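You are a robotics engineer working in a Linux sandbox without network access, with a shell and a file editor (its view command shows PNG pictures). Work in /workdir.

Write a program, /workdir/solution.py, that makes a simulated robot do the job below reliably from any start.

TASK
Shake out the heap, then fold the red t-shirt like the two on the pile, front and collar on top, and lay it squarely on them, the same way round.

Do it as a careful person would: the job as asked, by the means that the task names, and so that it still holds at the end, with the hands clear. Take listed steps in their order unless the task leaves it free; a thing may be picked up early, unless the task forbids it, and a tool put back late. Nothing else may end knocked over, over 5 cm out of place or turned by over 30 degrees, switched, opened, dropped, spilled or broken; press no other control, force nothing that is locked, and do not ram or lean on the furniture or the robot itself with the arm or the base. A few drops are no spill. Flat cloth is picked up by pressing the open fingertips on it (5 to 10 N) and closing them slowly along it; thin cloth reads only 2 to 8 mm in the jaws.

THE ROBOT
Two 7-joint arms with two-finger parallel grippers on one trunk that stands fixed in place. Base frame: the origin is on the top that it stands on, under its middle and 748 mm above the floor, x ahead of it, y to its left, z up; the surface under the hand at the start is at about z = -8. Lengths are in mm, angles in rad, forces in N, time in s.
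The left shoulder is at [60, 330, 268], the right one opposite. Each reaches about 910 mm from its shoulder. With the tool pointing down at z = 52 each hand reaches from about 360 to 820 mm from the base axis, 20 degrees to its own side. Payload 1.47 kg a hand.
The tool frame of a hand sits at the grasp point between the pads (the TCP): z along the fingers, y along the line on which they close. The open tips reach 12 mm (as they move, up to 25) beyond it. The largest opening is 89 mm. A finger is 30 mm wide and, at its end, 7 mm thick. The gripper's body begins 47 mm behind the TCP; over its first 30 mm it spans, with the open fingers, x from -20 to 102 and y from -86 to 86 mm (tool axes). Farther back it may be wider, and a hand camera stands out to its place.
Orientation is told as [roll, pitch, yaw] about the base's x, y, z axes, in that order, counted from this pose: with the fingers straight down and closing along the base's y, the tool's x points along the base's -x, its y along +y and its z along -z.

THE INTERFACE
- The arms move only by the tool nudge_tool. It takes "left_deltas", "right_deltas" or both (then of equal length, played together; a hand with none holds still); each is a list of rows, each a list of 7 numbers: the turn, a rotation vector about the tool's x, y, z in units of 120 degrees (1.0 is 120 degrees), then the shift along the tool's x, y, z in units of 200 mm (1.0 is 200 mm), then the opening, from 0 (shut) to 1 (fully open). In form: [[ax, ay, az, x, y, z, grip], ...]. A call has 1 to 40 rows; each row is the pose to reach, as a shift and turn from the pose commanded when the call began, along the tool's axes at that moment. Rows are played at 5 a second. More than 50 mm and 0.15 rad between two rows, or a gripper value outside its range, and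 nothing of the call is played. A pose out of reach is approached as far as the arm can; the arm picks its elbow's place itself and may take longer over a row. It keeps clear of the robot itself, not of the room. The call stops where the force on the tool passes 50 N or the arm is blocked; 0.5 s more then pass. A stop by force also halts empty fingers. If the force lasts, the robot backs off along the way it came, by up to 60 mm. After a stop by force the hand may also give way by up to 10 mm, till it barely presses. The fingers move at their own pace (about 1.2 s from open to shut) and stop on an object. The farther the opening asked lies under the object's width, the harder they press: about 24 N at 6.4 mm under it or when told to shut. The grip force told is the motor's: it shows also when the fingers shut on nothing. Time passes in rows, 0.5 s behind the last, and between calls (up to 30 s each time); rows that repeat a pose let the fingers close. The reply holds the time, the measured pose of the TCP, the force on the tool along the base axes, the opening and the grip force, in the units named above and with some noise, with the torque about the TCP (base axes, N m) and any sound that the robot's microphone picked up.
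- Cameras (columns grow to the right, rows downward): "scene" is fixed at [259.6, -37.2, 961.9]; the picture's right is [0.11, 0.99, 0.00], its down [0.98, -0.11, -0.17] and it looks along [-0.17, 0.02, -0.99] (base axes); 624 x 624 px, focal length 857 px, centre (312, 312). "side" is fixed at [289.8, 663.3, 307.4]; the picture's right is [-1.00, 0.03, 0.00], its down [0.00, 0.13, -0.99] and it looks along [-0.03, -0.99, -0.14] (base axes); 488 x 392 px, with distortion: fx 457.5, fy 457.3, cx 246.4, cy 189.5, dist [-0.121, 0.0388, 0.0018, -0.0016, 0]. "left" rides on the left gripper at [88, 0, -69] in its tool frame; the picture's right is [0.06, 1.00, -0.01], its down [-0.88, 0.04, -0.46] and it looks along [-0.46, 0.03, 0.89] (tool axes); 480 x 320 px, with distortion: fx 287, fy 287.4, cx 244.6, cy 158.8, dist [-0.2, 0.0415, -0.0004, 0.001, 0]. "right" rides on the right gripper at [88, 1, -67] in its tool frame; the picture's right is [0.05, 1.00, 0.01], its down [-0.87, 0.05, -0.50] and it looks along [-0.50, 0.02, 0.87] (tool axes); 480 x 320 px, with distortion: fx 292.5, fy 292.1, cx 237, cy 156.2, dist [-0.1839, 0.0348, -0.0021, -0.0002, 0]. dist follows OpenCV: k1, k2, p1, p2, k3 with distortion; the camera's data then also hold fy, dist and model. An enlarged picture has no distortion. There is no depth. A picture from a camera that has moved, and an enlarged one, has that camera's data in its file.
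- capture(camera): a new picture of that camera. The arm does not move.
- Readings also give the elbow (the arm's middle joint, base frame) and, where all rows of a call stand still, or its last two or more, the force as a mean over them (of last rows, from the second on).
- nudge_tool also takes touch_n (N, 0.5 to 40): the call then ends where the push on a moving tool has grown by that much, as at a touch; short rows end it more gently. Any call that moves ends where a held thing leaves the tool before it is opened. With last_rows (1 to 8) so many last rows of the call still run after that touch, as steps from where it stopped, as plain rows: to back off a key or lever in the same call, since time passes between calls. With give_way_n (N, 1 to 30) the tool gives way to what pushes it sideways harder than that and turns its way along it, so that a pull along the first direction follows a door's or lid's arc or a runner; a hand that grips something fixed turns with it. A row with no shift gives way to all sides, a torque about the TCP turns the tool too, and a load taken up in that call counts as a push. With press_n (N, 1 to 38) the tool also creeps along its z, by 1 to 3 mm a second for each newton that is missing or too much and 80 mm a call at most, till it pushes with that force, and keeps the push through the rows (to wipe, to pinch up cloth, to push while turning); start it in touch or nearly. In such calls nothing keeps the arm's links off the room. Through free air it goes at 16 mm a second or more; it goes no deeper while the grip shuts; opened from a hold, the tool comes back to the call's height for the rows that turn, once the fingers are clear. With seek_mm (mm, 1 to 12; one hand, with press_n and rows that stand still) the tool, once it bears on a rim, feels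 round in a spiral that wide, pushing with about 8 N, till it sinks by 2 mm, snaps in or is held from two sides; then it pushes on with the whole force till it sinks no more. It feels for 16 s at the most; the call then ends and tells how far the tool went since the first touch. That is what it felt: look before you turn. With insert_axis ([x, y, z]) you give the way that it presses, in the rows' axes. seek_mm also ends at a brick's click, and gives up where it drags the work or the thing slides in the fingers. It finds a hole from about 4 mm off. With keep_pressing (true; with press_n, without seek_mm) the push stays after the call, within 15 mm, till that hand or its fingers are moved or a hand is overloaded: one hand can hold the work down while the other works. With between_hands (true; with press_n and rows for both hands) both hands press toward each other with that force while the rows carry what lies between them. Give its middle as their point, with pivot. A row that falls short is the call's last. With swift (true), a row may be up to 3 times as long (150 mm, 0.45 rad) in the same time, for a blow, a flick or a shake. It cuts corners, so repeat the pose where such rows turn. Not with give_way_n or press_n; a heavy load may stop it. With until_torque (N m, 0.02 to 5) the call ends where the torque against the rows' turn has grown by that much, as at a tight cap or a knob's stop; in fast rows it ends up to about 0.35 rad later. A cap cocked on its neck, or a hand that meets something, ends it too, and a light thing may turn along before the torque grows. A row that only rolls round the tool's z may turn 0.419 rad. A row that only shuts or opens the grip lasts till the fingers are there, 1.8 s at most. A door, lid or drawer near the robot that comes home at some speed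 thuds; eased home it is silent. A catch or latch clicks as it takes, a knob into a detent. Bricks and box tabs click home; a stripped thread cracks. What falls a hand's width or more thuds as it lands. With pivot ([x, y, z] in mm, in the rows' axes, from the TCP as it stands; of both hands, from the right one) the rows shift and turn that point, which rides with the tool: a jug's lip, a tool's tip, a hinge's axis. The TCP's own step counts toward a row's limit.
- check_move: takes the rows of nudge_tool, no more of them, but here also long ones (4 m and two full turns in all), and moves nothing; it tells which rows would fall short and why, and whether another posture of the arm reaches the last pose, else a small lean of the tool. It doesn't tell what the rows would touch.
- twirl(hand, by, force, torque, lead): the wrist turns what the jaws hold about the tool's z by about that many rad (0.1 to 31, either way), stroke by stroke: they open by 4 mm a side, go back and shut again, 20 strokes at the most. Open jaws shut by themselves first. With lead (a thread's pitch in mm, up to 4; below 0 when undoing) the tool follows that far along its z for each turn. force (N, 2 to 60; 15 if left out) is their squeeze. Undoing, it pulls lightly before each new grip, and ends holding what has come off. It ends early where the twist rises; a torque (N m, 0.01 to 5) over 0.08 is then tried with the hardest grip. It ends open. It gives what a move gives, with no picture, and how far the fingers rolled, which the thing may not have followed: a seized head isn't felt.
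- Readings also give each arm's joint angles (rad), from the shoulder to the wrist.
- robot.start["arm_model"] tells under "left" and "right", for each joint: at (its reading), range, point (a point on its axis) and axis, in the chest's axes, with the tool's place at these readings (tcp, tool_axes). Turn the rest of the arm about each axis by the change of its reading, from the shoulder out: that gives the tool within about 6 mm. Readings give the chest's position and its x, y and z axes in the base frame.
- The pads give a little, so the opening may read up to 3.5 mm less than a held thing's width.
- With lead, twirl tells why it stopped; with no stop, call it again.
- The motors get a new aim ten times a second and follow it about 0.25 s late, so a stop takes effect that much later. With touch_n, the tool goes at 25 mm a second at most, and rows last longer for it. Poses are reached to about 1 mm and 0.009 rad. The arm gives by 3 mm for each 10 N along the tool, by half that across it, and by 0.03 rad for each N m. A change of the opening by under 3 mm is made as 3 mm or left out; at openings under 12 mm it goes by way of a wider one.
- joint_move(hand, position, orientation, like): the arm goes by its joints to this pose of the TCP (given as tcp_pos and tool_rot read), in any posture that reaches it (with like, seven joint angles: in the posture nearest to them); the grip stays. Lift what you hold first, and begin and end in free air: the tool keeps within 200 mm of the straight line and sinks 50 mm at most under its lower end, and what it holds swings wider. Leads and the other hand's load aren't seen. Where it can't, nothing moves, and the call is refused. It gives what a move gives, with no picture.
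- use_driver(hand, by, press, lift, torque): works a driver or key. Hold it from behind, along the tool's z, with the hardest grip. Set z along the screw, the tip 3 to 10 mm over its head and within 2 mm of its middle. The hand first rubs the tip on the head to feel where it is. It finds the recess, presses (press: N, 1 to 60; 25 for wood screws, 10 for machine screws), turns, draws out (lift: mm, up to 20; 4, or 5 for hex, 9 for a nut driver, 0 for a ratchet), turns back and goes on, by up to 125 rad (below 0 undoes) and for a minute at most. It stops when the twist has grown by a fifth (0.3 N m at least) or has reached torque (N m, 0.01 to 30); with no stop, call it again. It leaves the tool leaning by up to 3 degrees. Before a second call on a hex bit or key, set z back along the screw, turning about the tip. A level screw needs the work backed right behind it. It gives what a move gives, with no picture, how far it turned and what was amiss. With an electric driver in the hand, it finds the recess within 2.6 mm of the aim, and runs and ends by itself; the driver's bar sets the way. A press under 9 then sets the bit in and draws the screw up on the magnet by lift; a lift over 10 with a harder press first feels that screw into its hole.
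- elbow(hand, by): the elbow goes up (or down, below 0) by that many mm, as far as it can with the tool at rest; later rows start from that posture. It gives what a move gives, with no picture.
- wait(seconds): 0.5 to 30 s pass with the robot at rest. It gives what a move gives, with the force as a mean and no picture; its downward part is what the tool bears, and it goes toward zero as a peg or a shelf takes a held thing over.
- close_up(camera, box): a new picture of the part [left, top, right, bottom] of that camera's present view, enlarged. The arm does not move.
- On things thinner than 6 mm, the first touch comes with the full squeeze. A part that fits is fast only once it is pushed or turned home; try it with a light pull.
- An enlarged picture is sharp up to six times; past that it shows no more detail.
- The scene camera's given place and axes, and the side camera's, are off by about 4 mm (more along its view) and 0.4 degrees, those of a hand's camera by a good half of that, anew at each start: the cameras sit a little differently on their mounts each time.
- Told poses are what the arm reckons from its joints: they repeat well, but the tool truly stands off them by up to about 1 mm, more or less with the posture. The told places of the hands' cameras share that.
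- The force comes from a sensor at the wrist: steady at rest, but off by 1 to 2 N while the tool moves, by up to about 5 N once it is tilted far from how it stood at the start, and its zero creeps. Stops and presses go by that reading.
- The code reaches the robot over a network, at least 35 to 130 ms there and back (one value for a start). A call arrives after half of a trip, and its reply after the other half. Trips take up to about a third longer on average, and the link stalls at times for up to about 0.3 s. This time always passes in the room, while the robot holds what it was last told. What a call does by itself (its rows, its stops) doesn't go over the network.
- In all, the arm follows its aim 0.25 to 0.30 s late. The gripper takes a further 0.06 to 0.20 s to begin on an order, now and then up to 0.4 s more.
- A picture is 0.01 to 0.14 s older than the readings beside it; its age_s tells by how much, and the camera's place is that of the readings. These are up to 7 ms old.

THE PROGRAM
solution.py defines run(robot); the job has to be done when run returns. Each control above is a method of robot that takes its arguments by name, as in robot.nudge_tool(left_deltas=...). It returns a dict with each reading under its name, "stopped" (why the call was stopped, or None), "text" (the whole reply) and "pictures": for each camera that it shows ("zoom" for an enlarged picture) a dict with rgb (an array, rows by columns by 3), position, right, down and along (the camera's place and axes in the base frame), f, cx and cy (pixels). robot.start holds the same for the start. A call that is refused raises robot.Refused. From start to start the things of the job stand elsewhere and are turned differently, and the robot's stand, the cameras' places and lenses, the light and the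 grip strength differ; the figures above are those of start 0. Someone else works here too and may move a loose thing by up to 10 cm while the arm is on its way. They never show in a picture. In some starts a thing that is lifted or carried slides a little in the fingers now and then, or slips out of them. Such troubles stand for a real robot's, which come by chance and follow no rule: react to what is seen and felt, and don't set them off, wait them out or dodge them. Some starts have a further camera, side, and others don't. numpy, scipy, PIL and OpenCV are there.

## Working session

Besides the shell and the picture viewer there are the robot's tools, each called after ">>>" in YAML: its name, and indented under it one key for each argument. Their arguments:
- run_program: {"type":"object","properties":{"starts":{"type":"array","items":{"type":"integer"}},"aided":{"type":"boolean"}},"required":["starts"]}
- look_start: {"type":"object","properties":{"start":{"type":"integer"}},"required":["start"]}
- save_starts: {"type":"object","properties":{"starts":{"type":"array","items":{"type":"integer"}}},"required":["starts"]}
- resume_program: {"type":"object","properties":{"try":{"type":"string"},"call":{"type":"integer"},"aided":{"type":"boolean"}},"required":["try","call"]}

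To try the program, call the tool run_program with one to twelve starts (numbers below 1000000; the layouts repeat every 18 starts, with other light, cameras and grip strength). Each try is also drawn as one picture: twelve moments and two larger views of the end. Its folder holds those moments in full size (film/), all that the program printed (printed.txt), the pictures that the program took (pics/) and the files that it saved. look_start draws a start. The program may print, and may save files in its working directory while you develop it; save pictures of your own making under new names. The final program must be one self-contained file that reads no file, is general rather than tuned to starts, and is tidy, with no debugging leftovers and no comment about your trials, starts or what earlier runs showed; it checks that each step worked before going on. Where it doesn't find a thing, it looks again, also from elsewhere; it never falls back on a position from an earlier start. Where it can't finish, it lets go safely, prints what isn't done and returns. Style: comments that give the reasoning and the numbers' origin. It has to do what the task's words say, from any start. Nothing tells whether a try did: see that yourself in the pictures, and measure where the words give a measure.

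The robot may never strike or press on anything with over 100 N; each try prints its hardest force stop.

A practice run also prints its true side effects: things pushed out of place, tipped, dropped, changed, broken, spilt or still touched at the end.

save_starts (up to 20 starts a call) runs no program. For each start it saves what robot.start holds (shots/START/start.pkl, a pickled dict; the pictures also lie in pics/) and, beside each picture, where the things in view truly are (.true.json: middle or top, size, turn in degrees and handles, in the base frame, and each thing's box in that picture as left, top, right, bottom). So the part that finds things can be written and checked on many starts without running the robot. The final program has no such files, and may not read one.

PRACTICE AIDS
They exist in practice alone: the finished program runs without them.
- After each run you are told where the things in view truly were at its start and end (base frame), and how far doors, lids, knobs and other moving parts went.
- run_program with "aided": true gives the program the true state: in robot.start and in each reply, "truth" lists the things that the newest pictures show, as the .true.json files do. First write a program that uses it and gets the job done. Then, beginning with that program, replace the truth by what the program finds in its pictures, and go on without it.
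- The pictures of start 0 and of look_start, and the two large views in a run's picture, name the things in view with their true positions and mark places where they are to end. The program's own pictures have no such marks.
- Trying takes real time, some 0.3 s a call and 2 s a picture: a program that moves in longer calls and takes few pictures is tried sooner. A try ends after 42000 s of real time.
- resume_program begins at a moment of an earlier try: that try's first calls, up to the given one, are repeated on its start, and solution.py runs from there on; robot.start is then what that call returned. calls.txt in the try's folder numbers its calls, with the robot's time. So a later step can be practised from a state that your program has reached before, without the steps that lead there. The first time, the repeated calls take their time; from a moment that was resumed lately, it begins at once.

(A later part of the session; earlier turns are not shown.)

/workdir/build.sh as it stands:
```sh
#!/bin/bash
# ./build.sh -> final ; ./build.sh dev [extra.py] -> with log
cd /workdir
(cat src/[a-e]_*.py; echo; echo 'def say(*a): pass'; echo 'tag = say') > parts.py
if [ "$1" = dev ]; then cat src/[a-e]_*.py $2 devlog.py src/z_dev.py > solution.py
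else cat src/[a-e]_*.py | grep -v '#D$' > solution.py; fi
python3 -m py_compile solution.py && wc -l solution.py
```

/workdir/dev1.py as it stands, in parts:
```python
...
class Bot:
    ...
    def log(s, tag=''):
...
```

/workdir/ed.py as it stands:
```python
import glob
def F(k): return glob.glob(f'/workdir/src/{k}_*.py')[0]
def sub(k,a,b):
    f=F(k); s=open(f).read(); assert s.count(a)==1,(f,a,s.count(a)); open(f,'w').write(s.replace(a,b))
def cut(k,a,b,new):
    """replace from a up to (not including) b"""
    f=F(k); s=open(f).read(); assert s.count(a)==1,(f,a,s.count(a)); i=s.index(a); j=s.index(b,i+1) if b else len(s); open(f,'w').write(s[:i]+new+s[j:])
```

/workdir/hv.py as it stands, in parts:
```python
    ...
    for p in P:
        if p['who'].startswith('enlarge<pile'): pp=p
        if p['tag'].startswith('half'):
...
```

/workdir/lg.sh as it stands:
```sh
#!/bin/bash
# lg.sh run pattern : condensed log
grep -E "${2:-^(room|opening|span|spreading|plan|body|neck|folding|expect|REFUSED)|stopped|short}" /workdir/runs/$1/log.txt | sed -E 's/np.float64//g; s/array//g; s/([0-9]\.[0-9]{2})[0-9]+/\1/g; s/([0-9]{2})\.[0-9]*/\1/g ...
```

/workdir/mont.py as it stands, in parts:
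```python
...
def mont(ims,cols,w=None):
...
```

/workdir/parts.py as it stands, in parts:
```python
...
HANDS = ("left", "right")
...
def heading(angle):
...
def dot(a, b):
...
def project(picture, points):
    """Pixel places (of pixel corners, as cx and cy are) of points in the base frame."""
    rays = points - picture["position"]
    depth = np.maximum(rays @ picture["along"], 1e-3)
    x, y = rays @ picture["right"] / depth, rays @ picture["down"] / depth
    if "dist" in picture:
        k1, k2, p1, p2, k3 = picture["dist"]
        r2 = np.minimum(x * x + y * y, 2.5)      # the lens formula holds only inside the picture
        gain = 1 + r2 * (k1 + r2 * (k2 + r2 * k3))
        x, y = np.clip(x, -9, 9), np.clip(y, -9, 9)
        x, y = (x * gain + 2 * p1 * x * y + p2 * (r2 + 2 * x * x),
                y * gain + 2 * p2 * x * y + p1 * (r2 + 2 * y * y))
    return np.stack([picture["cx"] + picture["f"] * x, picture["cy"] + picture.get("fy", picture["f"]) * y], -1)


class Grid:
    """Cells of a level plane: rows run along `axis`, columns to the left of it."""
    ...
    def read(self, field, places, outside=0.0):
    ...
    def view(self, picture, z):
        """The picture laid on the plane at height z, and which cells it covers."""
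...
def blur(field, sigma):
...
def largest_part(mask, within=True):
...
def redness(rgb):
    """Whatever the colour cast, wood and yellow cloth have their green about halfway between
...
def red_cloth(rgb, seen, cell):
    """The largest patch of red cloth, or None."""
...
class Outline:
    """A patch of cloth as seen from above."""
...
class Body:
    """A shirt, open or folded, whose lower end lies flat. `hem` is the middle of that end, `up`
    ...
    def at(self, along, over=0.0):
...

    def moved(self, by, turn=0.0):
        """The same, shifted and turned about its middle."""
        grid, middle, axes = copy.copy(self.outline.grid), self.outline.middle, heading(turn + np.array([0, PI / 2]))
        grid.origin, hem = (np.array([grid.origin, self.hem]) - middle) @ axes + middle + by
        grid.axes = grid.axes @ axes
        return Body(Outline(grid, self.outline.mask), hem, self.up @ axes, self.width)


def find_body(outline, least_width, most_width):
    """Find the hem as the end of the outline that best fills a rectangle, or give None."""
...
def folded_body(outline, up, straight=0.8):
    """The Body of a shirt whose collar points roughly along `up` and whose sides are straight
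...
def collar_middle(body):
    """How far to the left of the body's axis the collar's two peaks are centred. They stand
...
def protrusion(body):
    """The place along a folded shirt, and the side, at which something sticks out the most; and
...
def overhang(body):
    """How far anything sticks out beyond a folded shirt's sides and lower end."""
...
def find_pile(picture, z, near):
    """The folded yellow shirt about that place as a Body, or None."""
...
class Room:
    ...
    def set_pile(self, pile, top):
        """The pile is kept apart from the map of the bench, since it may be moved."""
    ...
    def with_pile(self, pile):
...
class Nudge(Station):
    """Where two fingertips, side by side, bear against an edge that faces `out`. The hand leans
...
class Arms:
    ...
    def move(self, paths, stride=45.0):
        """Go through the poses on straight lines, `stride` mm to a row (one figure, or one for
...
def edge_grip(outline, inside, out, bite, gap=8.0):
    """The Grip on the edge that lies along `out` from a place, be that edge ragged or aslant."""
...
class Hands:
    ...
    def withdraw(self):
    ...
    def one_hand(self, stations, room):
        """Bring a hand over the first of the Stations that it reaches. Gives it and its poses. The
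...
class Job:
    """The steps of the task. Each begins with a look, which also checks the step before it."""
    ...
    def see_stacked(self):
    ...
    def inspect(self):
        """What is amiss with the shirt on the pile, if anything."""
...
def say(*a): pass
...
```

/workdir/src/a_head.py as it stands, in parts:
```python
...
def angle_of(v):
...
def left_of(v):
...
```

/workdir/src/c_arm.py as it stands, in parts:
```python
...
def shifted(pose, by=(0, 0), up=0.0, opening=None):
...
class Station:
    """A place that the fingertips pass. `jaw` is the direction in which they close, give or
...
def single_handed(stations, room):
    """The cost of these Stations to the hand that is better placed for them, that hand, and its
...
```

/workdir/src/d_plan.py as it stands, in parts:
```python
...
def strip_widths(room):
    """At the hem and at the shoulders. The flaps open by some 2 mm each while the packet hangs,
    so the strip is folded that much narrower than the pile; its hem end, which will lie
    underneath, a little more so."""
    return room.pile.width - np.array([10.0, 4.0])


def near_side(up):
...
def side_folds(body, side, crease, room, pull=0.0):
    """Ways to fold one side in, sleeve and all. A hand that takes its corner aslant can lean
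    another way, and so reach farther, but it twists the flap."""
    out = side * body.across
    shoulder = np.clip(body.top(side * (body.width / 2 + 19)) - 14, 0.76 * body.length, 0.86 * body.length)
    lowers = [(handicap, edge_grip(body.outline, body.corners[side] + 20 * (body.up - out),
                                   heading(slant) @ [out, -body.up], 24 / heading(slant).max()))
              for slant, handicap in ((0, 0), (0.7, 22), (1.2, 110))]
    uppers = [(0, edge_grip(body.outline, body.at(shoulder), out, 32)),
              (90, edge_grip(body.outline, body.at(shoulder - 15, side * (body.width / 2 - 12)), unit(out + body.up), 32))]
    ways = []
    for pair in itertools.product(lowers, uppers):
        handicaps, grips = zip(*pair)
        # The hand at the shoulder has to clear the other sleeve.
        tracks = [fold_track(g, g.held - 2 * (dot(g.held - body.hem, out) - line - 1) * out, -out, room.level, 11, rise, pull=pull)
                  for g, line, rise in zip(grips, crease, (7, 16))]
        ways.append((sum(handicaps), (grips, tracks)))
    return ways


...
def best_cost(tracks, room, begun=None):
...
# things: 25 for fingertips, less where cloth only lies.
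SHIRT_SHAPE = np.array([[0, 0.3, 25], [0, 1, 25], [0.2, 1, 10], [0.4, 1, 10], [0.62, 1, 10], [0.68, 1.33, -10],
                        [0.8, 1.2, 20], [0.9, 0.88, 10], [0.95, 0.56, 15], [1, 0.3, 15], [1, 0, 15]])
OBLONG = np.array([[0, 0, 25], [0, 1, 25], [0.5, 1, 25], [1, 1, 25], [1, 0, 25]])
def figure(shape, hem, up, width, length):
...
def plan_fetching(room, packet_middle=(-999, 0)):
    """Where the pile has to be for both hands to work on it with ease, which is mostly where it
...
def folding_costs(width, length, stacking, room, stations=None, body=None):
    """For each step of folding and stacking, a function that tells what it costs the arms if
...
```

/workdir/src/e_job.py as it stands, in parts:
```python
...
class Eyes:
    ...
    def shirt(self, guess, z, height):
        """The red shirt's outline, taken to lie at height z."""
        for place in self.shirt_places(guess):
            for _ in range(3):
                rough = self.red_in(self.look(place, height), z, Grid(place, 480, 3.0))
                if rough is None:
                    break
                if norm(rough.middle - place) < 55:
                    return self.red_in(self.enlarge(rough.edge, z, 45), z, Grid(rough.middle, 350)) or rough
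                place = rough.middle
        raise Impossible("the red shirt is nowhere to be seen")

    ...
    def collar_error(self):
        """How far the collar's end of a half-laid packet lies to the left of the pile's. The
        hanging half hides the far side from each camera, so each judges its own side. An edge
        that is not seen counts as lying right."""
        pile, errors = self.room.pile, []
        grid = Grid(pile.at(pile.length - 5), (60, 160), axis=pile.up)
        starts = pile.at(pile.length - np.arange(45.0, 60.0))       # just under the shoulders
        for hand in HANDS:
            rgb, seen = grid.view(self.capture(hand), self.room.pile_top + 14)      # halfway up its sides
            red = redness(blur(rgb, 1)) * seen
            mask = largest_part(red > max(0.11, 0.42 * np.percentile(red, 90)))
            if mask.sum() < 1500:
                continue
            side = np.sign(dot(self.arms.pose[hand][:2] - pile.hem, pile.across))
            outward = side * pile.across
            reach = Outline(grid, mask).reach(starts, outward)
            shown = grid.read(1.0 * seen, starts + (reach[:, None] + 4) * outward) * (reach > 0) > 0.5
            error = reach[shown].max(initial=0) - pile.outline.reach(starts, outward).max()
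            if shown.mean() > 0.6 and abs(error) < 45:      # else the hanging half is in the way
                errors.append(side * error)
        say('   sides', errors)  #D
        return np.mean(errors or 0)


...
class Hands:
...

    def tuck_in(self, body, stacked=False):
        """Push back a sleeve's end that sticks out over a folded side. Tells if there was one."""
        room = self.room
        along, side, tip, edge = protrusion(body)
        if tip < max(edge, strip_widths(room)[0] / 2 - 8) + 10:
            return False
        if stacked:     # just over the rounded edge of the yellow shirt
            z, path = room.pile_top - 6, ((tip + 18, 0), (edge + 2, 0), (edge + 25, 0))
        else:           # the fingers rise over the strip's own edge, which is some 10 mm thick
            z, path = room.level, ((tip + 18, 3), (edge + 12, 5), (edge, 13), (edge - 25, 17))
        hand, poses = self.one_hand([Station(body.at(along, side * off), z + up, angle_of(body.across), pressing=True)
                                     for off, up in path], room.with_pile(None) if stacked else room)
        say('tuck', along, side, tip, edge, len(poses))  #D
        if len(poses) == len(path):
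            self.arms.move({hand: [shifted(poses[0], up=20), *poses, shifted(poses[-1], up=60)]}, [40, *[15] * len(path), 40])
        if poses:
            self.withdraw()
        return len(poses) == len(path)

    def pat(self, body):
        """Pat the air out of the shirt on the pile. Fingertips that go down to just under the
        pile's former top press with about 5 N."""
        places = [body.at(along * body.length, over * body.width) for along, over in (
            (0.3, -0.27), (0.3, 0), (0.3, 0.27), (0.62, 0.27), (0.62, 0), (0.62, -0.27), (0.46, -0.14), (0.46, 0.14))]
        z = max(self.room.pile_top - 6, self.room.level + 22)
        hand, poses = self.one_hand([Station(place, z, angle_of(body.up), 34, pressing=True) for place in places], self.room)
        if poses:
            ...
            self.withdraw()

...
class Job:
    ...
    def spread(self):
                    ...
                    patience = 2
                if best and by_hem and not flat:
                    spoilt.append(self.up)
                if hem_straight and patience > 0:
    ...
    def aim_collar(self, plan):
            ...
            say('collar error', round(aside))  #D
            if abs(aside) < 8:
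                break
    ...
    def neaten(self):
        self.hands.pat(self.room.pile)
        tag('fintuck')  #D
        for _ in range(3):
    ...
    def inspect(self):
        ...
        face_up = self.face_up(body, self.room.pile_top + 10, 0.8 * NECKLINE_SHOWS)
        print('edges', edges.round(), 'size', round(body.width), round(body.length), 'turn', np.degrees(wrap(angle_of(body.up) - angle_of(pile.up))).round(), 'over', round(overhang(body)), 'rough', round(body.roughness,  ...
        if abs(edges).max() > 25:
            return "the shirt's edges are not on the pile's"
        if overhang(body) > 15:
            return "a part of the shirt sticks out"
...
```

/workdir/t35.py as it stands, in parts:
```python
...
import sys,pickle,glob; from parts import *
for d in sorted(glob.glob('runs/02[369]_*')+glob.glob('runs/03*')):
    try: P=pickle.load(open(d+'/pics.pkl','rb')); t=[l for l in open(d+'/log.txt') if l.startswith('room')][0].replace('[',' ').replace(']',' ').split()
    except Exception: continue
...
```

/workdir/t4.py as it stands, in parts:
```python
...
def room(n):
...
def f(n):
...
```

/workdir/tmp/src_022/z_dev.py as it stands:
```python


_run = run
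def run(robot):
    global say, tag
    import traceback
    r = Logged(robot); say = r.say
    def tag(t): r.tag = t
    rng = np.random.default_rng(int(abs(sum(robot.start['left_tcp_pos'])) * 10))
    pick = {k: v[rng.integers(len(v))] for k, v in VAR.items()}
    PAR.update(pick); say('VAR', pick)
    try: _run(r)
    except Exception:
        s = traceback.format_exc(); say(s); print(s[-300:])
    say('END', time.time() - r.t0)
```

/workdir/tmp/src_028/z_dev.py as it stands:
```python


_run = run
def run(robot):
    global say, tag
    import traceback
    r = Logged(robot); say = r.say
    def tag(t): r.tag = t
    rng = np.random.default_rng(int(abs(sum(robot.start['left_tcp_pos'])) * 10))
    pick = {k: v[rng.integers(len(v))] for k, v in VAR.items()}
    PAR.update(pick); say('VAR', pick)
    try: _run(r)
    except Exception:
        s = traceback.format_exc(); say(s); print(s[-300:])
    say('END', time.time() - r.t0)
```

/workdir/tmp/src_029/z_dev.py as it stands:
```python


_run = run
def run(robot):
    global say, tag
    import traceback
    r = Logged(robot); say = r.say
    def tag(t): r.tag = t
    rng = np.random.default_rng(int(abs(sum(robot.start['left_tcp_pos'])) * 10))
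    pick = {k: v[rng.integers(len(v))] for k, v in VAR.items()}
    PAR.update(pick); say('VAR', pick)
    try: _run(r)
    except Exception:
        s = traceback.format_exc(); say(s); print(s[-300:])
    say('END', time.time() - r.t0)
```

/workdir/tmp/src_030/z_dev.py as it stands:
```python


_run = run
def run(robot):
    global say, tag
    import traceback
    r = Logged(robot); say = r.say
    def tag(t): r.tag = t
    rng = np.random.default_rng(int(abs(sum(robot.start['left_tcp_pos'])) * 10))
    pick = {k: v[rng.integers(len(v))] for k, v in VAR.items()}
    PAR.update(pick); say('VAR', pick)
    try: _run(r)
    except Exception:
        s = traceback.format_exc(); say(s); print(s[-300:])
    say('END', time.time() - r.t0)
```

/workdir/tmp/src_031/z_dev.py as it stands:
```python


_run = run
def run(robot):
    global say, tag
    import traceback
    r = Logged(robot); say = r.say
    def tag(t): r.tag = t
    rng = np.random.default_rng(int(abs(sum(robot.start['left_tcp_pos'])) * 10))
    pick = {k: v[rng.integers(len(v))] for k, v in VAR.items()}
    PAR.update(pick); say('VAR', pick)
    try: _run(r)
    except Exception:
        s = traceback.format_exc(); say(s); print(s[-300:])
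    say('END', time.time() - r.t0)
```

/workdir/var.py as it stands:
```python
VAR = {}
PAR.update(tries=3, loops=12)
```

View /workdir/tmp/a.png

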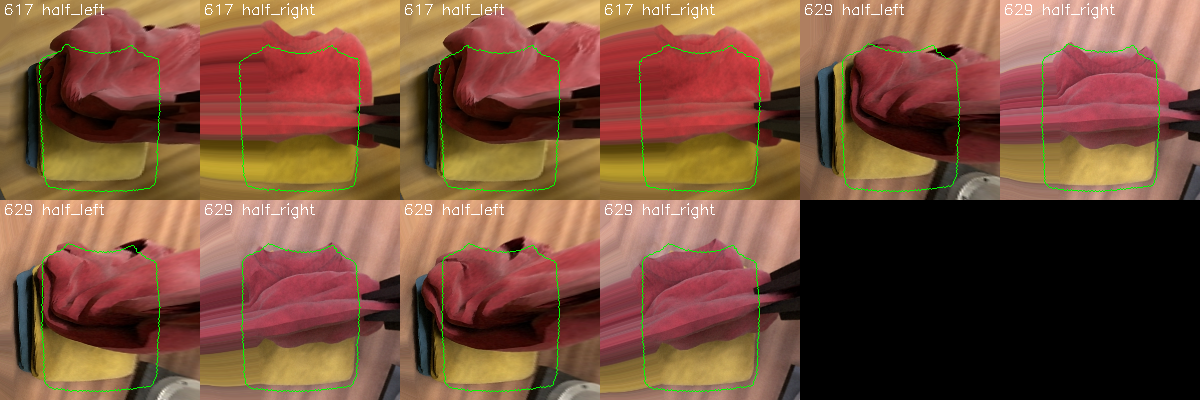

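```bash
cd /workdir && export OMP_NUM_THREADS=1; cat > t40.py <<'E'
# dataset of half-down views -> tmp/half.pkl
import sys,pickle,glob,re
from parts import *
out=[]
for d in sorted(glob.glob('runs/02[369]_*')+glob.glob('runs/03[013-9]_*')):
    try: P=pickle.load(open(d+'/pics.pkl','rb')); L=open(d+'/log.txt').read().split('\n'); t=[l for l in L if l.startswith('room')][0].replace('[',' ').replace(']',' ').split()
    except Exception: continue
    top=float(t[9]); rounds=[]
    for i,p in enumerate(P):
        if p['who'].startswith('enlarge<pile'): pp=p
        if p['tag']=='half_left':
            k=[j for j,l in enumerate(L) if l.startswith(f'   pic {i} ')][0]; l=[l for l in L[:k] if l.startswith('[') and '| l' in l and '| r' in l][-1]
            tcp={h:np.array(re.search(r'\| %s \[([^\]]*)\]'%h[0],l)[1].split(),float) for h in HANDS}
            rounds.append(dict(pics=dict(left=p,right=P[i+1]),tcp=tcp))
        if rounds and p['tag'].startswith('fin') and p['tag'].endswith('Z'):
            ray=pp['along']+(240-pp['cx'])/pp['f']*pp['right']+(160-pp['cy'])/pp['f']*pp['down']; mid=(pp['position']+ray*(top-pp['position'][2])/ray[2])[:2]; pile=find_pile(pp,top-8,mid)
            if pile:
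                g=Grid(mid,250); o=Outline(g,red_cloth(*g.view(p,top+10),1.))
                out.append(dict(n=d[5:].replace('start',''),pile=pile,top=top,rounds=rounds,final=o))
            rounds=[]
pickle.dump(out,open('tmp/half.pkl','wb')); print(len(out))
E
timeout 500 python3 t40.py; cat > t41.py <<'E'
import pickle
from parts import *
R=[]
for e in pickle.load(open('tmp/half.pkl','rb')):
    pile,top,r=e['pile'],e['top'],e['rounds'][-1]; grid=Grid(pile.at(pile.length-5),(60,160),axis=pile.up); starts=pile.at(pile.length-np.arange(45.,60)); s=e['n']
    for hand in HANDS:
        p=r['pics'][hand]; rgb,seen=grid.view(p,top+14); red=redness(blur(rgb,1))*seen; mask=largest_part(red>max(.11,.42*np.percentile(red,90)))
        tcp=r['tcp'][hand]; side=np.sign(dot(tcp[:2]-pile.hem,pile.across)); out=side*pile.across; ref=pile.outline.reach(starts,out).max()
        true=e['final'].reach(starts,out).max()-ref
        if mask.sum()<1500: s+=' | none'; continue
        reach=Outline(grid,mask).reach(starts,out); shown=grid.read(1.*seen,starts+(reach[:,None]+4)*out)*(reach>0)>.5; err=reach[shown].max(initial=0)-ref
        c=tcp+[*(28*out),-25]; eye=p['position']; q=(eye+(c-eye)*(top+14-eye[2])/(c[2]-eye[2]))[:2]
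        a,o=pile.length-dot(q-pile.hem,pile.up),dot(q-pile.hem,out)-ref
        ea,eo=pile.length-dot(eye[:2]-pile.hem,pile.up),dot(eye[:2]-pile.hem,out)-ref
        if shown.mean()>.6: R.append((a,o,ea,eo,err,true,int(e['n'][4:])))
R=np.array(R); R=R[np.argsort(R[:,0])]
np.set_printoptions(precision=0,suppress=True,linewidth=200,threshold=9999)
d=R[:,4]-R[:,5]; print(len(R),np.median(d),d.std()); print('corner along/out, eye along/out, err, true, n'); print(R[abs(d)>11])
for lo,hi in ((-999,0),(0,60),(60,80),(80,100),(100,999)):
  for oo in (0,1):
    m=(R[:,0]>lo)&(R[:,0]<=hi)&((R[:,1]>-10)==oo)
    if m.any(): print(lo,hi,oo,m.sum(),d[m].mean().round(1),d[m].std().round(1))
E
timeout 300 python3 t41.py; head -30 sl3.py
```

```text
60
120 -3.0 10.279145554633095
corner along/out, eye along/out, err, true, n
[[  82.   67.  112. -116.   27.  -21.  629.]
 [  84.   44.  108.  -85.   -4.  -18.  499.]
 [  88.  -79.  139.   88.   -6.   10.  499.]
 [  94. -139.  122.   86.  -23.   -5.  613.]
 [  94.   76.  106. -110.   16.   -6.  366.]
 [  95.   79.  113. -108.   15.   -3.  528.]
 [  98.   74.  109. -106.    8.   -6.  492.]
 [  99.  -64.  114.   80.   -8.   10.  445.]
 [ 100.  -78.  125.   75.  -20.   -4.  613.]
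 [ 102.   66.   85.  -90.    0.   12.  551.]
 [ 102.  -89.  115.   73.   -7.    6.  401.]
 [ 102. -105.  110.   85.  -21.    3.  627.]
 [ 105.  -54.  110.   58.   -9.    6.  400.]
 [ 107.  -91.  107.   78.   -7.    6.  361.]
 [ 110.  -75.  105.   72.  -17.   -2.  614.]
 [ 110.  -51.   84.   52.   -4.    8.  532.]
 [ 111.  -70.  104.   74.  -22.    2.  362.]
 [ 112.  -51.  105.   53.  -11.    3.  399.]
 [ 116.  -66.   91.   66.  -16.    5.  403.]
 [ 118. -231.  110.   93.  -18.   -4.  362.]
 [ 118.   72.  108.  -77.    8.   -9.  404.]
 [ 122.  -53.   83.   53.   -3.   17.  624.]
 [ 123.  -52.   83.   55.    1.   15.  569.]
 [ 124.  -47.   72.   32.   -8.   13.  495.]
 [ 125.  -49.   60.   48.   -7.   17.  360.]]
60 80 0 2 -1.0 10.0
80 100 0 28 -2.3 8.2
80 100 1 12 10.5 13.9
100 999 0 61 -7.5 7.2
100 999 1 17 4.5 6.7
VAR = dict(hem_rise=[14])
def work(self):
    room, arms = self.room, self.arms; room.level, room.pile_top, room.depth = -6.9, 27, 760; up = heading(np.radians(38)); self.place = np.array([365., 311])
    def look():
        b = folded_body(self.see(44, 500), up); print(b.outline.middle.round(), round(b.width), round(b.length), round(overhang(b)), round(b.roughness, 1)); return b
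    tag('fin'); by = -110 * heading(np.radians(42)); start = np.array([374.5, 310]) + 135 * up
    st = [Station(start + k * (by + 30 * unit(by)), room.level + 3, angle_of(by) + PI / 2, 56, pressing=True) for k in (0, 0.5, 1)]
    for s in st: s.leans = s.leans * 0 - 0.5 * unit(by)
    hand, poses = self.hands.one_hand(st)
    arms.move({hand: [shifted(poses[0], up=20), *poses, shifted(poses[-1], -25 * unit(by)), shifted(poses[-1], -35 * unit(by), 70)]}, [40, 15, 15, 15, 15, 40])
    self.hands.withdraw(); self.place = self.place + by; b = look()
Job.work = work
```

```bash
cd /workdir && export OMP_NUM_THREADS=1; timeout 300 python3 collect.py; cat > t42.py <<'E'
from t4 import *
np.set_printoptions(precision=2)
n=int(sys.argv[2]); r=room(n); st=plan_fetching(r)[1]
P=[p for p in pickle.load(open(f'runs/{sys.argv[1]}_start{n}/pics.pkl','rb')) if p['who'].startswith('enlarge<shirt<see<spread')]
for p in P[2:5]:
    ray=p['along']+(240-p['cx'])/p['f']*p['right']+(160-p['cy'])/p['f']*p['down']; mid=(p['position']+ray*(0-p['position'][2])/ray[2])[:2]
    g=Grid(mid,350); o=Outline(g,red_cloth(*g.view(p,r.level+4),1.)); b=find_body(o,260,380); pl=(b.hem,b.up,0)
    print(b.hem,b.up,[round(f(pl)) for f in folding_costs(b.width,b.length,st,r,body=b)],[round(f(pl)) for f in folding_costs(b.width,b.length,st,r)],[round(f(pl)) for f in folding_costs(320,438,st,r)])
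E
timeout 200 python3 t42.py 033 628;timeout 200 python3 t42.py 033 616
```

```text
187
[424.1   52.72] [-0.18 -0.98] [10, 45, 318, 36] [9, 45, 22, 36] [9, 40, 19, 36]
[418.63  55.2 ] [-0.14 -0.99] [9, 41, 915, 36] [9, 41, 36, 36] [8, 38, 40, 36]
[418.28  56.44] [-0.15 -0.99] [10, 42, 820, 36] [9, 42, 22, 36] [8, 39, 28, 36]
[ 611.61 -215.63] [-0.99  0.14] [8, 46, 429, 22] [8, 46, 206, 22] [8, 46, 136, 22]
[ 612.91 -217.2 ] [-0.99  0.17] [8, 44, 239, 22] [8, 44, 12, 22] [8, 44, 9, 22]
[ 615.26 -216.16] [-0.98  0.18] [9, 42, 37, 22] [9, 42, 9, 22] [9, 42, 9, 22]
```

```bash
cd /workdir && export OMP_NUM_THREADS=1; cat > t43.py <<'E'
import sys,pickle,glob
from parts import *
np.set_printoptions(precision=2,suppress=True,linewidth=200)
R=[];PR=[]; A=np.arange(.55,1.0,.03)
for d in sorted(glob.glob('runs/03[013]_*')):
    try: P=[p for p in pickle.load(open(d+'/pics.pkl','rb')) if p['who'].startswith('enlarge<shirt<see<expect<fold_first')]
    except Exception: continue
    for p in P:
        ray=p['along']+(240-p['cx'])/p['f']*p['right']+(160-p['cy'])/p['f']*p['down']; mid=(p['position']+ray*(0-p['position'][2])/ray[2])[:2]
        g=Grid(mid,350); o=Outline(g,red_cloth(*g.view(p,0),1.)); b=find_body(o,260,380)
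        for s in (1,-1):
            sh=np.clip(b.top(s*(b.width/2+19))-14,.76*b.length,.86*b.length); G=edge_grip(o,b.at(sh),s*b.across,32)
            R.append((sh/b.length,dot(G.middle-b.hem,s*b.across),G.opening)); PR.append(o.reach(b.at(A*b.length),s*b.across)/b.width*2)
print(np.percentile(R,[5,25,50,75,95],axis=0)); print(A); print(np.percentile(PR,[10,50,75,90],axis=0))
E
timeout 300 python3 t43.py; cat > t41.py <<'E'
import pickle
from parts import *
E=pickle.load(open('tmp/half.pkl','rb'))
def ev(zo,zi,b0,b1,q):
  R=[];M=[]
  for e in E:
    pile,top,r=e['pile'],e['top'],e['rounds'][-1]; grid=Grid(pile.at(pile.length-5),(60,160),2.0,axis=pile.up); starts=pile.at(pile.length-np.arange(b0,b1*1.)); m=[];tt=[]
    for hand in HANDS:
        p=r['pics'][hand]; tcp=r['tcp'][hand]; side=np.sign(dot(tcp[:2]-pile.hem,pile.across)); out=side*pile.across; S=pile.at(pile.length-np.arange(45,60.)); ref=pile.outline.reach(S,out).max()
        eo=dot(p['position'][:2]-pile.hem,out)-ref
        rgb,seen=grid.view(p,top+(zo if eo>0 else zi)); red=redness(blur(rgb,.5))*seen; mask=largest_part(red>max(.11,.42*np.percentile(red,90)))
        true=e['final'].reach(S,out).max()-ref; tt.append(side*true)
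        reach=Outline(grid,mask).reach(starts,out); shown=grid.read(1.*seen,starts+(reach[:,None]+4)*out)*(reach>0)>.5
        if shown.mean()>.6: err=np.percentile(reach[shown],q)-ref; R.append((eo>0,err-true)); m.append(side*err)
    M.append((np.mean(m or 0),np.mean(tt)))
  R=np.array(R);M=np.array(M); d=M[:,0]-M[:,1]
  print(zo,zi,b0,b1,q,*[f'| {R[R[:,0]==k,1].mean():.1f} {R[R[:,0]==k,1].std():.1f} max {abs(R[R[:,0]==k,1]).max():.0f}' for k in (1,0)],f'|| {d.mean():.1f} {d.std():.1f} max {abs(d).max():.0f}  true {M[:,1].mean():.1f} {M[:,1].std():.1f}')
for a in ((14,14,45,60,100),(0,24,45,60,100),(0,24,36,50,100),(0,20,30,45,100),(0,20,36,56,50),(-4,20,36,50,100),(-4,20,40,60,50),(-4,28,45,60,100)): ev(*a)
E
timeout 300 python3 t41.py
```

```text
[[  0.8  176.77  42.  ]
 [  0.81 181.5   44.  ]
 [  0.82 185.    47.  ]
 [  0.83 190.12  50.  ]
 [  0.83 201.4   52.  ]]
[0.55 0.58 0.61 0.64 0.67 0.7  0.73 0.76 0.79 0.82 0.85 0.88 0.91 0.94 0.97]
[[0.99 0.99 1.09 1.14 1.21 1.2  1.23 1.22 1.21 1.14 1.07 0.94 0.72 0.52 0.32]
 [1.01 1.01 1.21 1.24 1.32 1.34 1.33 1.29 1.25 1.19 1.11 1.   0.81 0.6  0.41]
 [1.01 1.1  1.29 1.33 1.37 1.41 1.43 1.36 1.3  1.23 1.14 1.02 0.85 0.64 0.46]
 [1.02 1.26 1.31 1.36 1.41 1.44 1.46 1.48 1.41 1.27 1.16 1.04 0.86 0.67 0.48]]
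14 14 45 60 100 | -5.7 8.0 max 25 | 7.2 10.8 max 48 || -4.8 5.4 max 20  true 5.3 5.0
0 24 45 60 100 | -14.1 7.8 max 35 | 2.9 10.2 max 44 || -4.3 6.5 max 22  true 5.3 5.0
0 24 36 50 100 | -13.3 7.8 max 33 | 1.5 10.3 max 44 || -3.8 6.2 max 22  true 5.3 5.0
0 20 30 45 100 | -13.0 7.6 max 32 | 2.0 8.6 max 29 || -3.8 5.9 max 16  true 5.3 5.0
0 20 36 56 50 | -15.2 7.8 max 36 | 1.7 8.6 max 30 || -4.1 6.5 max 16  true 5.3 5.0
-4 20 36 50 100 | -15.6 7.9 max 38 | 3.3 10.2 max 44 || -4.1 7.3 max 24  true 5.3 5.0
-4 20 40 60 50 | -17.9 8.1 max 39 | 2.6 9.6 max 39 || -4.4 7.7 max 21  true 5.3 5.0
-4 28 45 60 100 | -16.4 8.1 max 38 | 0.9 10.0 max 41 || -4.2 6.9 max 21  true 5.3 5.0
```

```bash
cd /workdir && export OMP_NUM_THREADS=1; sed -i '$d' t41.py; echo 'for a in ((25,25,45,60,100),(25,25,36,56,50),(26,26,32,50,100),(26,26,30,50,50),(26,26,25,45,70),(28,28,34,52,50)): ev(*a)' >> t41.py; timeout 300 python3 t41.py; cat > t42b.py <<'E'
from t4 import *
np.set_printoptions(precision=2)
n=int(sys.argv[2]); r=room(n)
P=[p for p in pickle.load(open(f'runs/{sys.argv[1]}_start{n}/pics.pkl','rb')) if p['who'].startswith('enlarge<shirt<see<spread')]
for p in P[2:4]:
    ray=p['along']+(240-p['cx'])/p['f']*p['right']+(160-p['cy'])/p['f']*p['down']; mid=(p['position']+ray*(0-p['position'][2])/ray[2])[:2]
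    g=Grid(mid,350); o=Outline(g,red_cloth(*g.view(p,r.level+4),1.)); b=find_body(o,260,380)
    grid=Grid(b.hem+b.up*b.length/2,250,3.,b.up); cells=(figure(SHIRT_SHAPE,b.hem,b.up,b.width,b.length)-grid.origin)@grid.axes.T/grid.cell
    sk=Body(Outline(grid,cv2.fillPoly(np.zeros(grid.shape,np.uint8),[cells[:,::-1].round().astype(np.int32)],1)>0),b.hem,b.up,b.width)
    for B in (b,sk):
        for h,(G,T) in side_folds(B,near_side(b.up),strip_widths(r)/2,r)[:2]: print(h,[(g.middle.round(),g.opening) for g in G],round(best_cost(T,r)),round(best_cost([t[:1] for t in T],r)))
E
timeout 100 python3 t42b.py 033 628
```

```text
25 25 45 60 100 | 0.9 8.6 max 22 | 2.1 9.7 max 40 || -3.9 5.7 max 20  true 5.3 5.0
25 25 36 56 50 | -1.3 8.2 max 21 | -0.6 8.0 max 23 || -3.5 5.6 max 22  true 5.3 5.0
26 26 32 50 100 | 1.9 8.6 max 24 | 0.5 9.9 max 40 || -3.5 6.3 max 22  true 5.3 5.0
26 26 30 50 50 | -0.5 8.8 max 22 | -2.6 6.8 max 25 || -3.2 6.3 max 24  true 5.3 5.0
26 26 25 45 70 | 0.7 8.7 max 24 | -2.7 6.9 max 26 || -3.1 6.5 max 25  true 5.3 5.0
28 28 34 52 50 | 0.5 8.7 max 24 | -2.8 6.8 max 25 || -3.3 6.4 max 24  true 5.3 5.0
0 [(array([266.,  59.]), np.float64(32.0)), (array([ 184., -276.]), np.float64(41.0))] 317 310
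90 [(array([266.,  59.]), np.float64(32.0)), (array([ 188., -283.]), np.float64(40.0))] 2958 2949
0 [(array([267.,  62.]), np.float64(32.0)), (array([ 176., -256.]), np.float64(46.0))] 22 16
90 [(array([267.,  62.]), np.float64(32.0)), (array([ 189., -266.]), np.float64(42.0))] 3421 3412
0 [(array([264.,  56.]), np.float64(34.0)), (array([ 185., -284.]), np.float64(42.0))] 982 975
90 [(array([264.,  56.]), np.float64(34.0)), (array([ 196., -293.]), np.float64(44.0))] 980 972
0 [(array([262.,  58.]), np.float64(32.0)), (array([ 187., -264.]), np.float64(46.0))] 36 30
90 [(array([262.,  58.]), np.float64(32.0)), (array([ 197., -272.]), np.float64(40.0))] 1343 1335
```

```bash
cd /workdir && export OMP_NUM_THREADS=1; cat > e1.py <<'E'
from ed import *
sub('e','''np.arange(45.0, 60.0))       # just under the shoulders''','''np.arange(36.0, 56.0))       # at the shoulders''')
sub('e','''self.room.pile_top + 14)      # halfway up its sides''','''self.room.pile_top + 25)      # it still lies loosely''')
sub('e','''            error = reach[shown].max(initial=0) - pile.outline.reach(starts, outward).max()
            if shown.mean() > 0.6 and abs(error) < 45:      # else the hanging half is in the way
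                errors.append(side * error)
        say('   sides', errors)  #D
        return np.mean(errors or 0)''','''            error = np.median(reach) - pile.outline.reach(starts, outward).max()
            if shown.mean() > 0.6 and abs(error) < 45:      # else the hanging half is in the way
                errors.append(side * error)
        say('   sides', errors)  #D
        # Each is good to 8 mm. If they disagree by far more, neither is trusted.
        return np.mean(errors) if errors and np.ptp(errors) < 30 else 0''')
sub('e','''            if abs(aside) < 8:''','''            if abs(aside) < 9:''')
sub('d','''[0.68, 1.33, -10],
                        [0.8, 1.2, 20], [0.9, 0.88, 10]''','''[0.68, 1.33, -10],
                        [0.83, 1.18, 20], [0.9, 0.9, 10]''')
sub('d','''              (90, edge_grip(body.outline, body.at(shoulder - 15''','''              (40, edge_grip(body.outline, body.at(shoulder - 22), out, 32)),
              (90, edge_grip(body.outline, body.at(shoulder - 15''')
sub('d','''np.array([10.0, 4.0])''','''np.array([13.0, 5.0])''')
sub('d','''    underneath, a little more so."""''','''    underneath and spread, more so."""''')
sub('e','''                if best and by_hem and not flat:
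''','''                if best and by_hem > flat:      # the first lay may only have turned it part of the way
''')
E
PYTHONPATH=. python3 e1.py; ./build.sh dev var.py; for n in 616 617 612 629 620; do echo $n $(tail -9 runs/033_start$n/calls.txt | tr '\n' ';'); ./lg.sh 033_start$n '^room'; done; grep -h -A3 "fintuck" runs/03*/log.txt | grep '^tuck'
```

```text
2251 solution.py
616 200 465.8 s joint_move;201 469.1 s joint_move;202 469.1 s capture;203 469.2 s close_up;204 475.3 s joint_move;205 476.1 s joint_move;206 476.2 s capture;207 476.3 s close_up;208 476.7 s close_up;
room -9.21 736 pile [352 171] 8.38 178 218 19
617 173 333.8 s joint_move;174 335.9 s joint_move;175 336.0 s capture;176 336.2 s close_up;177 337.4 s joint_move;178 338.2 s joint_move;179 338.4 s capture;180 338.5 s close_up;181 338.9 s close_up;
room -0.00 747 pile [416 330] -31 176 218 33
612 168 364.4 s nudge_tool;169 367.2 s joint_move;170 369.3 s joint_move;171 369.4 s capture;172 369.5 s close_up;173 370.7 s joint_move;174 370.7 s capture;175 370.8 s close_up;176 371.2 s close_up;
room -7.71 668 pile [293 366] 59 179 220 26
629 198 423.7 s joint_move;199 425.2 s joint_move;200 425.3 s capture;201 425.4 s close_up;202 426.5 s joint_move;203 427.3 s joint_move;204 427.3 s capture;205 427.4 s close_up;206 427.7 s close_up;
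room -7.76 660 pile [338 253] -63 177 217 26
620 182 339.9 s joint_move;183 343.4 s joint_move;184 343.4 s capture;185 343.5 s close_up;186 344.7 s joint_move;187 345.5 s joint_move;188 345.5 s capture;189 345.6 s close_up;190 345.9 s close_up;
room -7.37 580 pile [ 286 -213] 173 178 219 28
```

```bash
cd /workdir && cat > e1.py <<'E'
from ed import *
sub('e','''by_hem > flat: ''','''by_hem > (1 if flat else 0): ''')
E
PYTHONPATH=. python3 e1.py; cat > sq.py <<'E'
VAR = {}
def work(self):
    room, arms = self.room, self.arms; room.level, room.depth = -9.2, 736; up = heading(np.radians(8.4)); self.place = mid = np.array([352., 171])
    room.free = np.ones(room.grid.shape, bool)
    g = Grid(mid, 200, 2.0); m = cv2.fillPoly(np.zeros(g.shape, np.uint8), [((np.array(EDGE) - g.origin) / 2)[:, ::-1].round().astype(np.int32)], 1)
    room.set_pile(folded_body(Outline(g, m > 0), up), 21); pile = room.pile
    for k in range(4):
        self.inspect(); body = self.see_stacked() if k < 3 else None
        if not body: break
        out = (pile.across, -pile.across, -pile.up)[k]
        line = (pile.outline.edge @ out).max(); beyond = body.outline.edge @ out - line
        edge = body.outline.edge[beyond > 0.5 * beyond.max()].mean(0); edge += (line - dot(edge, out)) * out
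        st = [Nudge(edge + off * out, room.level + z, out) for off, z in ((beyond.max() + 25, 45), (beyond.max() + 20, 15), (12, 19), (-4, 24), (-4, 24), (20, 26), (35, 90))]
        hand, poses = self.hands.one_hand(st, room.with_pile(None)); print(hand, len(poses), np.round(poses[3], 1))
        arms.move({hand: poses}, 12); self.hands.withdraw()
Job.work = work
E
python3 - >> sq.py <<'E'
import pickle
from parts import *
e=[e for e in pickle.load(open('tmp/half.pkl','rb')) if e['n']=='033_616'][0]
print('EDGE =',e['pile'].outline.edge[::4].round(1).tolist())
E
./build.sh dev sq.py
```

```text
2266 solution.py
```

>>> resume_program:
  try: "033_start616"
  call: 205

```text
start 616: the program ran to its end; ended at 556 s after 52 calls; force stops 0; side effects: none; picture: runs/034_start616/film.png
truly, at the start (base frame, mm): red t-shirt middle [355.0, -35.0, 22.0], its own corners (two of the hem, then the upper outer ends) [[285.0, -72.0, -8.0], [347.0, -35.0, -8.0], [441.0, -104.0, -8.0], [272.0, 12.0, -8.0]], the middle of its top edge [440.0, -20.0, -4.0], 20% lying open; folded yellow t-shirt middle [354.0, 171.0, 20.0]; folded blue t-shirt middle [358.0, 178.0, 0.0]; red banana plug middle [334.0, -396.0, -4.0], turned -42.0 degrees; red banana plug middle [357.0, -442.0, -4.0], turned -24.0 degrees; red patch lead middle [275.0, -485.0, -7.0]; blue banana plug middle [382.0, -532.0, -4.0], turned -89.0 degrees
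truly, at the end (base frame, mm): red t-shirt middle [332.0, 176.0, 33.0], its own corners (two of the hem, then the upper outer ends) [[430.0, 235.0, 41.0], [441.0, 99.0, 42.0], [377.0, 139.0, 31.0], [353.0, 237.0, 32.0]], the middle of its top edge [437.0, 214.0, 38.0], 27% lying open; folded yellow t-shirt middle [353.0, 172.0, 14.0]; folded blue t-shirt middle [359.0, 178.0, -2.0]; red patch lead middle [275.0, -485.0, -7.0]; blue patch lead middle [284.0, -564.0, -7.0]; red banana plug middle [357.0, -442.0, -4.0], turned -24.0 degrees; red banana plug middle [334.0, -396.0, -4.0], turned -42.0 degrees
edges [ 1. 11. 21.  8.] size 191 230 turn -2.0 over 7 rough 13.1 True
left 7 [373.  261.9  14.8   4.9  -0.1   0.6  56. ]
edges [ 3. 11. 19.  9.] size 190 234 turn -2.0 over 7 rough 13.2 True
left 7 [403.3  86.9  14.8   1.7   0.1  -0.6  56. ]
edges [ 2. 11. 19.  8.] size 189 232 turn -2.0 over 6 rough 12.3 True
right 7 [242.8 172.9  14.8   3.3  -0.8  -0.1  56. ]
edges [ 2. 10. 20.  8.] size 190 232 turn -2.0 over 6 rough 12.2 True
```

```bash
cd /workdir && python3 - <<'E'
s=open('sq.py').read()
a=s.index("        st = [Nudge"); b=s.index("        hand, poses =")
s=s[:a]+"""        st = [Nudge(edge + off * out, room.level + z, out) for off, z in ((beyond.max() + 25, 45), (beyond.max() + 20, 22), (8, 24), (-8, 27), (-8, 27), (20, 28), (35, 90))]
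        for s_ in st: s_.leans = s_.leans - 0.85 * out
"""+s[b:]
open('sq.py','w').write(s)
E
./build.sh dev sq.py
```

```text
2267 solution.py
```

>>> resume_program:
  try: "033_start616"
  call: 205

```text
start 616: the program ran to its end; ended at 549 s after 52 calls; force stops 0; side effects: none; picture: runs/035_start616/film.png
truly, at the start (base frame, mm): red t-shirt middle [355.0, -35.0, 22.0], its own corners (two of the hem, then the upper outer ends) [[285.0, -72.0, -8.0], [347.0, -35.0, -8.0], [441.0, -104.0, -8.0], [272.0, 12.0, -8.0]], the middle of its top edge [440.0, -20.0, -4.0], 20% lying open; folded yellow t-shirt middle [354.0, 171.0, 20.0]; folded blue t-shirt middle [358.0, 178.0, 0.0]; red banana plug middle [334.0, -396.0, -4.0], turned -42.0 degrees; red banana plug middle [357.0, -442.0, -4.0], turned -24.0 degrees; red patch lead middle [275.0, -485.0, -7.0]; blue banana plug middle [382.0, -532.0, -4.0], turned -89.0 degrees
truly, at the end (base frame, mm): red t-shirt middle [340.0, 177.0, 33.0], its own corners (two of the hem, then the upper outer ends) [[438.0, 235.0, 40.0], [449.0, 102.0, 37.0], [384.0, 140.0, 31.0], [362.0, 237.0, 32.0]], the middle of its top edge [445.0, 213.0, 38.0], 27% lying open; folded yellow t-shirt middle [360.0, 173.0, 14.0]; folded blue t-shirt middle [365.0, 180.0, -2.0]; red patch lead middle [275.0, -485.0, -7.0]; blue patch lead middle [284.0, -564.0, -7.0]; red banana plug middle [357.0, -442.0, -4.0], turned -24.0 degrees; red banana plug middle [334.0, -396.0, -4.0], turned -42.0 degrees
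edges [ 2. 11. 21.  9.] size 191 232 turn -2.0 over 6 rough 13.4 True
left 7 [373.2 257.8  17.8   1.7   0.   -0.   56. ]
edges [-0. 10.  3. 17.] size 186 234 turn -5.0 over 7 rough 13.0 True
left 7 [389.6  88.9  17.8   1.7  -0.    0.   56. ]
edges [-1. 14. 13.  2.] size 183 232 turn -1.0 over 8 rough 9.9 True
right 7 [247.7 167.1  17.8   3.3   0.    0.   56. ]
edges [12.  1. 14.  6.] size 187 232 turn -2.0 over 10 rough 11.2 True
```

```bash
cd /workdir && cat > sqv.py <<'E'
import sys,pickle,glob
from parts import *; from mont import mont
e=[e for e in pickle.load(open('tmp/half.pkl','rb')) if e['n']==sys.argv[2]][0]; pile=e['pile']; ims=[]; w=280
for d in sorted(glob.glob('runs/'+sys.argv[1])):
  for p in pickle.load(open(d+'/pics.pkl','rb')):
    if p['who'].startswith('enlarge<shirt<see<see_stacked<ins'):
        g=Grid(pile.outline.middle,150,300/(w-1),-pile.up); im=np.ascontiguousarray(np.clip(g.view(p,35)[0]*1.2,0,255).astype(np.uint8)[:,:,::-1])
        cv2.polylines(im,[(((pile.outline.edge-g.origin)@g.axes.T/g.cell)[:,::-1]).round().astype(np.int32)],True,(0,255,0),1); ims.append(im)
cv2.imwrite('tmp/a.png',mont(ims,4))
E
python3 sqv.py '035_*' 033_616
```

```text
(no output)
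```

View /workdir/tmp/a.png

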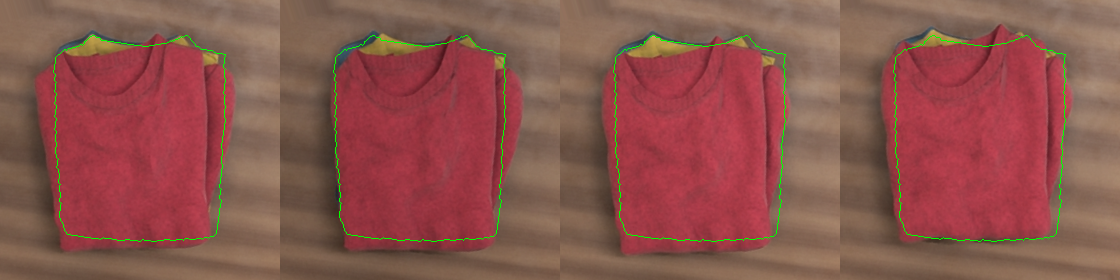

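```bash
cd /workdir; cat > e1.py <<'E'
from ed import *
cut('e','''    def tuck_in(self, body, stacked=False):''','''    def pat(self, body):''','''    def stroke(self, stations, room):
        """Move the fingertips slowly through the Stations, if a hand reaches them all."""
        if len(single_handed(stations, room)[2]) < len(stations):
            return False
        hand, poses = self.one_hand(stations, room)
        self.arms.move({hand: [shifted(poses[0], up=20), *poses, shifted(poses[-1], up=60)]}, [40, *[14] * len(poses), 40])
        self.withdraw()
        return True

    def tuck_in(self, strip):
        """Push back a sleeve's end that sticks out over a folded side. Tells if there was one.
        The fingers rise over the strip's own edge, which is some 10 mm thick."""
        along, side, tip, edge = protrusion(strip)
        say('tuck', along, side, tip, edge)  #D
        return tip > max(edge, strip_widths(self.room)[0] / 2 - 8) + 10 and self.stroke(
            [Station(strip.at(along, side * off), self.room.level + up, angle_of(strip.across), pressing=True)
             for off, up in ((tip + 18, 3), (edge + 12, 5), (edge, 13), (edge - 25, 17))], self.room)

    def square_up(self, outline, out):
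        """Push back what hangs more than 12 mm over that side of the pile. Tells if anything did.
        The fingertips pass over the lowest shirt and stop at the yellow one's edge."""
        room = self.room
        line = (room.pile.outline.edge @ out).max()
        beyond = outline.edge @ out - line
        if beyond.max() < 12:
            return False
        along = outline.edge[beyond > beyond.max() / 2] @ left_of(out)
        say('square', out, beyond.max(), np.ptp(along))  #D
        return self.stroke([Station(np.median(along) * left_of(out) + (line + off) * out, room.pile_top - 7,
                                    angle_of(left_of(out)), np.clip(np.ptp(along) / 2 - 10, 12, 56), pressing=True)
                            for off in (beyond.max() + 30, 11, 11, 35)], room.with_pile(None))

''')
sub('e','''        for _ in range(3):
            if not self.hands.tuck_in(self.see_stacked(), stacked=True):
                break
''','''        outline = self.see_stacked().outline
        for out in (pile.across, -pile.across, -pile.up):
            if self.hands.square_up(outline, out):
                outline = self.see_stacked().outline
''')
sub('e','''        self.hands.pat(self.room.pile)
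''','''        pile = self.room.pile
        self.hands.pat(pile)
''')
sub('e','''        if overhang(body) > 15:''','''        if abs(body.size() - pile.size()).max() > 25:
            return "the shirt is not the size of those on the pile"
        if dot(body.up, pile.up) < np.cos(np.radians(15)):
            return "the shirt lies askew"
        if overhang(body) > 15:''')
sub('e',"""'size', round(body.width), round(body.length), 'turn'""","""'size', round(body.width), (body.size() - pile.size()).round(), 'collar', collar_middle(body), 'turn'""")
sub('b','''    def moved(self, by, turn=0.0):''','''    def size(self):
        """Its width and length over all."""
        return np.ptp(self.outline.edge @ np.array([self.across, self.up]).T, axis=0)

    def moved(self, by, turn=0.0):''')
E
PYTHONPATH=. python3 e1.py; ./build.sh dev var.py; grep -n "push_pile" -A9 src/e_job.py | head -14; grep -h '^room' runs/0[23]*/log.txt | tr -d '[]' | awk '{printf "%.0f ", $NF-$2}'
```

```text
2274 solution.py
294:    def push_pile(self, by):
295-        nudges = pushing(self.room.pile, by, self.room)
296-        hand, poses = self.one_hand(nudges, self.room.with_pile(None))
297-        if len(poses) < len(nudges):
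298-            raise Setback("no hand can push the pile that way")
299-        say('push', by, hand, np.array(poses)[:, :6].round(2).tolist())  #D
300-        self.arms.move({hand: poses}, 15)
301-        self.withdraw()
302-
303-    def stroke(self, stations, room):
--
408:            self.hands.push_pile(by)
409-        except Setback as setback:
410-            print(f"The push was broken off: {setback}.")
48 40 48 44 32 48 44 47 49 48 40 43 48 41 33 48 22 44 47 49 42 7 7 4 9 2 4 9 0 3 29 28 27 38 34 32 35 27 35 33 34 34 39 38 33 35 32 33 38 35 38 29 32 35 33 32 30 31 35 32 34 33 36 36 34 34 36 34 38 33 32 32 32 31 35 34 29 26 35 38 34 32 31 28 34 30 34 33 29 32 33 28 30 33 33 36 34 33 35 30 34 31 34 32 29 28 33 30 35 30 34 32 35 34 
```

```bash
cd /workdir && python3 - <<'E'
s=open('sq.py').read()
a=s.index("        line = (pile"); b=s.index("Job.work = work")
s=s[:a]+"        print(self.hands.square_up(body.outline, out))\n"+s[b:]
s=s.replace("up), 21)","up), 25)")
open('sq.py','w').write(s)
from ed import *
sub('e','(beyond.max() + 30, 11, 11, 35)','(beyond.max() + 30, 2, 2, 35)')
sub('e','if beyond.max() < 12:','if beyond.max() < 10:')
sub('e','more than 12 mm over that side','more than 10 mm over that side')
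sub('e',"The fingertips pass over the lowest shirt and stop at the yellow one's edge.","The fingertips pass over the lowest shirt. Cloth springs back, so they go half their\n        width beyond the pile's edge.")
E
./build.sh dev sq.py
```

```text
2286 solution.py
```

>>> resume_program:
  try: "033_start616"
  call: 205

```text
start 616: the program ran to its end; ended at 515 s after 40 calls; force stops 0; side effects: none; picture: runs/036_start616/film.png
truly, at the start (base frame, mm): red t-shirt middle [355.0, -35.0, 22.0], its own corners (two of the hem, then the upper outer ends) [[285.0, -72.0, -8.0], [347.0, -35.0, -8.0], [441.0, -104.0, -8.0], [272.0, 12.0, -8.0]], the middle of its top edge [440.0, -20.0, -4.0], 20% lying open; folded yellow t-shirt middle [354.0, 171.0, 20.0]; folded blue t-shirt middle [358.0, 178.0, 0.0]; red banana plug middle [334.0, -396.0, -4.0], turned -42.0 degrees; red banana plug middle [357.0, -442.0, -4.0], turned -24.0 degrees; red patch lead middle [275.0, -485.0, -7.0]; blue banana plug middle [382.0, -532.0, -4.0], turned -89.0 degrees
truly, at the end (base frame, mm): red t-shirt middle [332.0, 175.0, 32.0], its own corners (two of the hem, then the upper outer ends) [[431.0, 231.0, 40.0], [440.0, 96.0, 40.0], [376.0, 137.0, 31.0], [353.0, 236.0, 32.0]], the middle of its top edge [436.0, 211.0, 37.0], 28% lying open; folded yellow t-shirt middle [353.0, 171.0, 13.0]; folded blue t-shirt middle [359.0, 178.0, -2.0]; red patch lead middle [275.0, -485.0, -7.0]; blue patch lead middle [284.0, -564.0, -7.0]; red banana plug middle [357.0, -442.0, -4.0], turned -24.0 degrees; red banana plug middle [334.0, -396.0, -4.0], turned -42.0 degrees
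edges [ 1. 10. 20.  8.] size 189 [28. 13.] collar 30.0 turn -2.0 over 6 rough 13.2 True
True
edges [ 2.  9. 12.  8.] size 187 [21. 17.] collar 32.0 turn -4.0 over 7 rough 12.8 True
False
edges [ 2.  9. 11.  9.] size 187 [21. 17.] collar 32.0 turn -4.0 over 7 rough 12.7 True
False
edges [ 2.  9. 11.  9.] size 187 [21. 17.] collar 32.0 turn -4.0 over 7 rough 12.7 True
```

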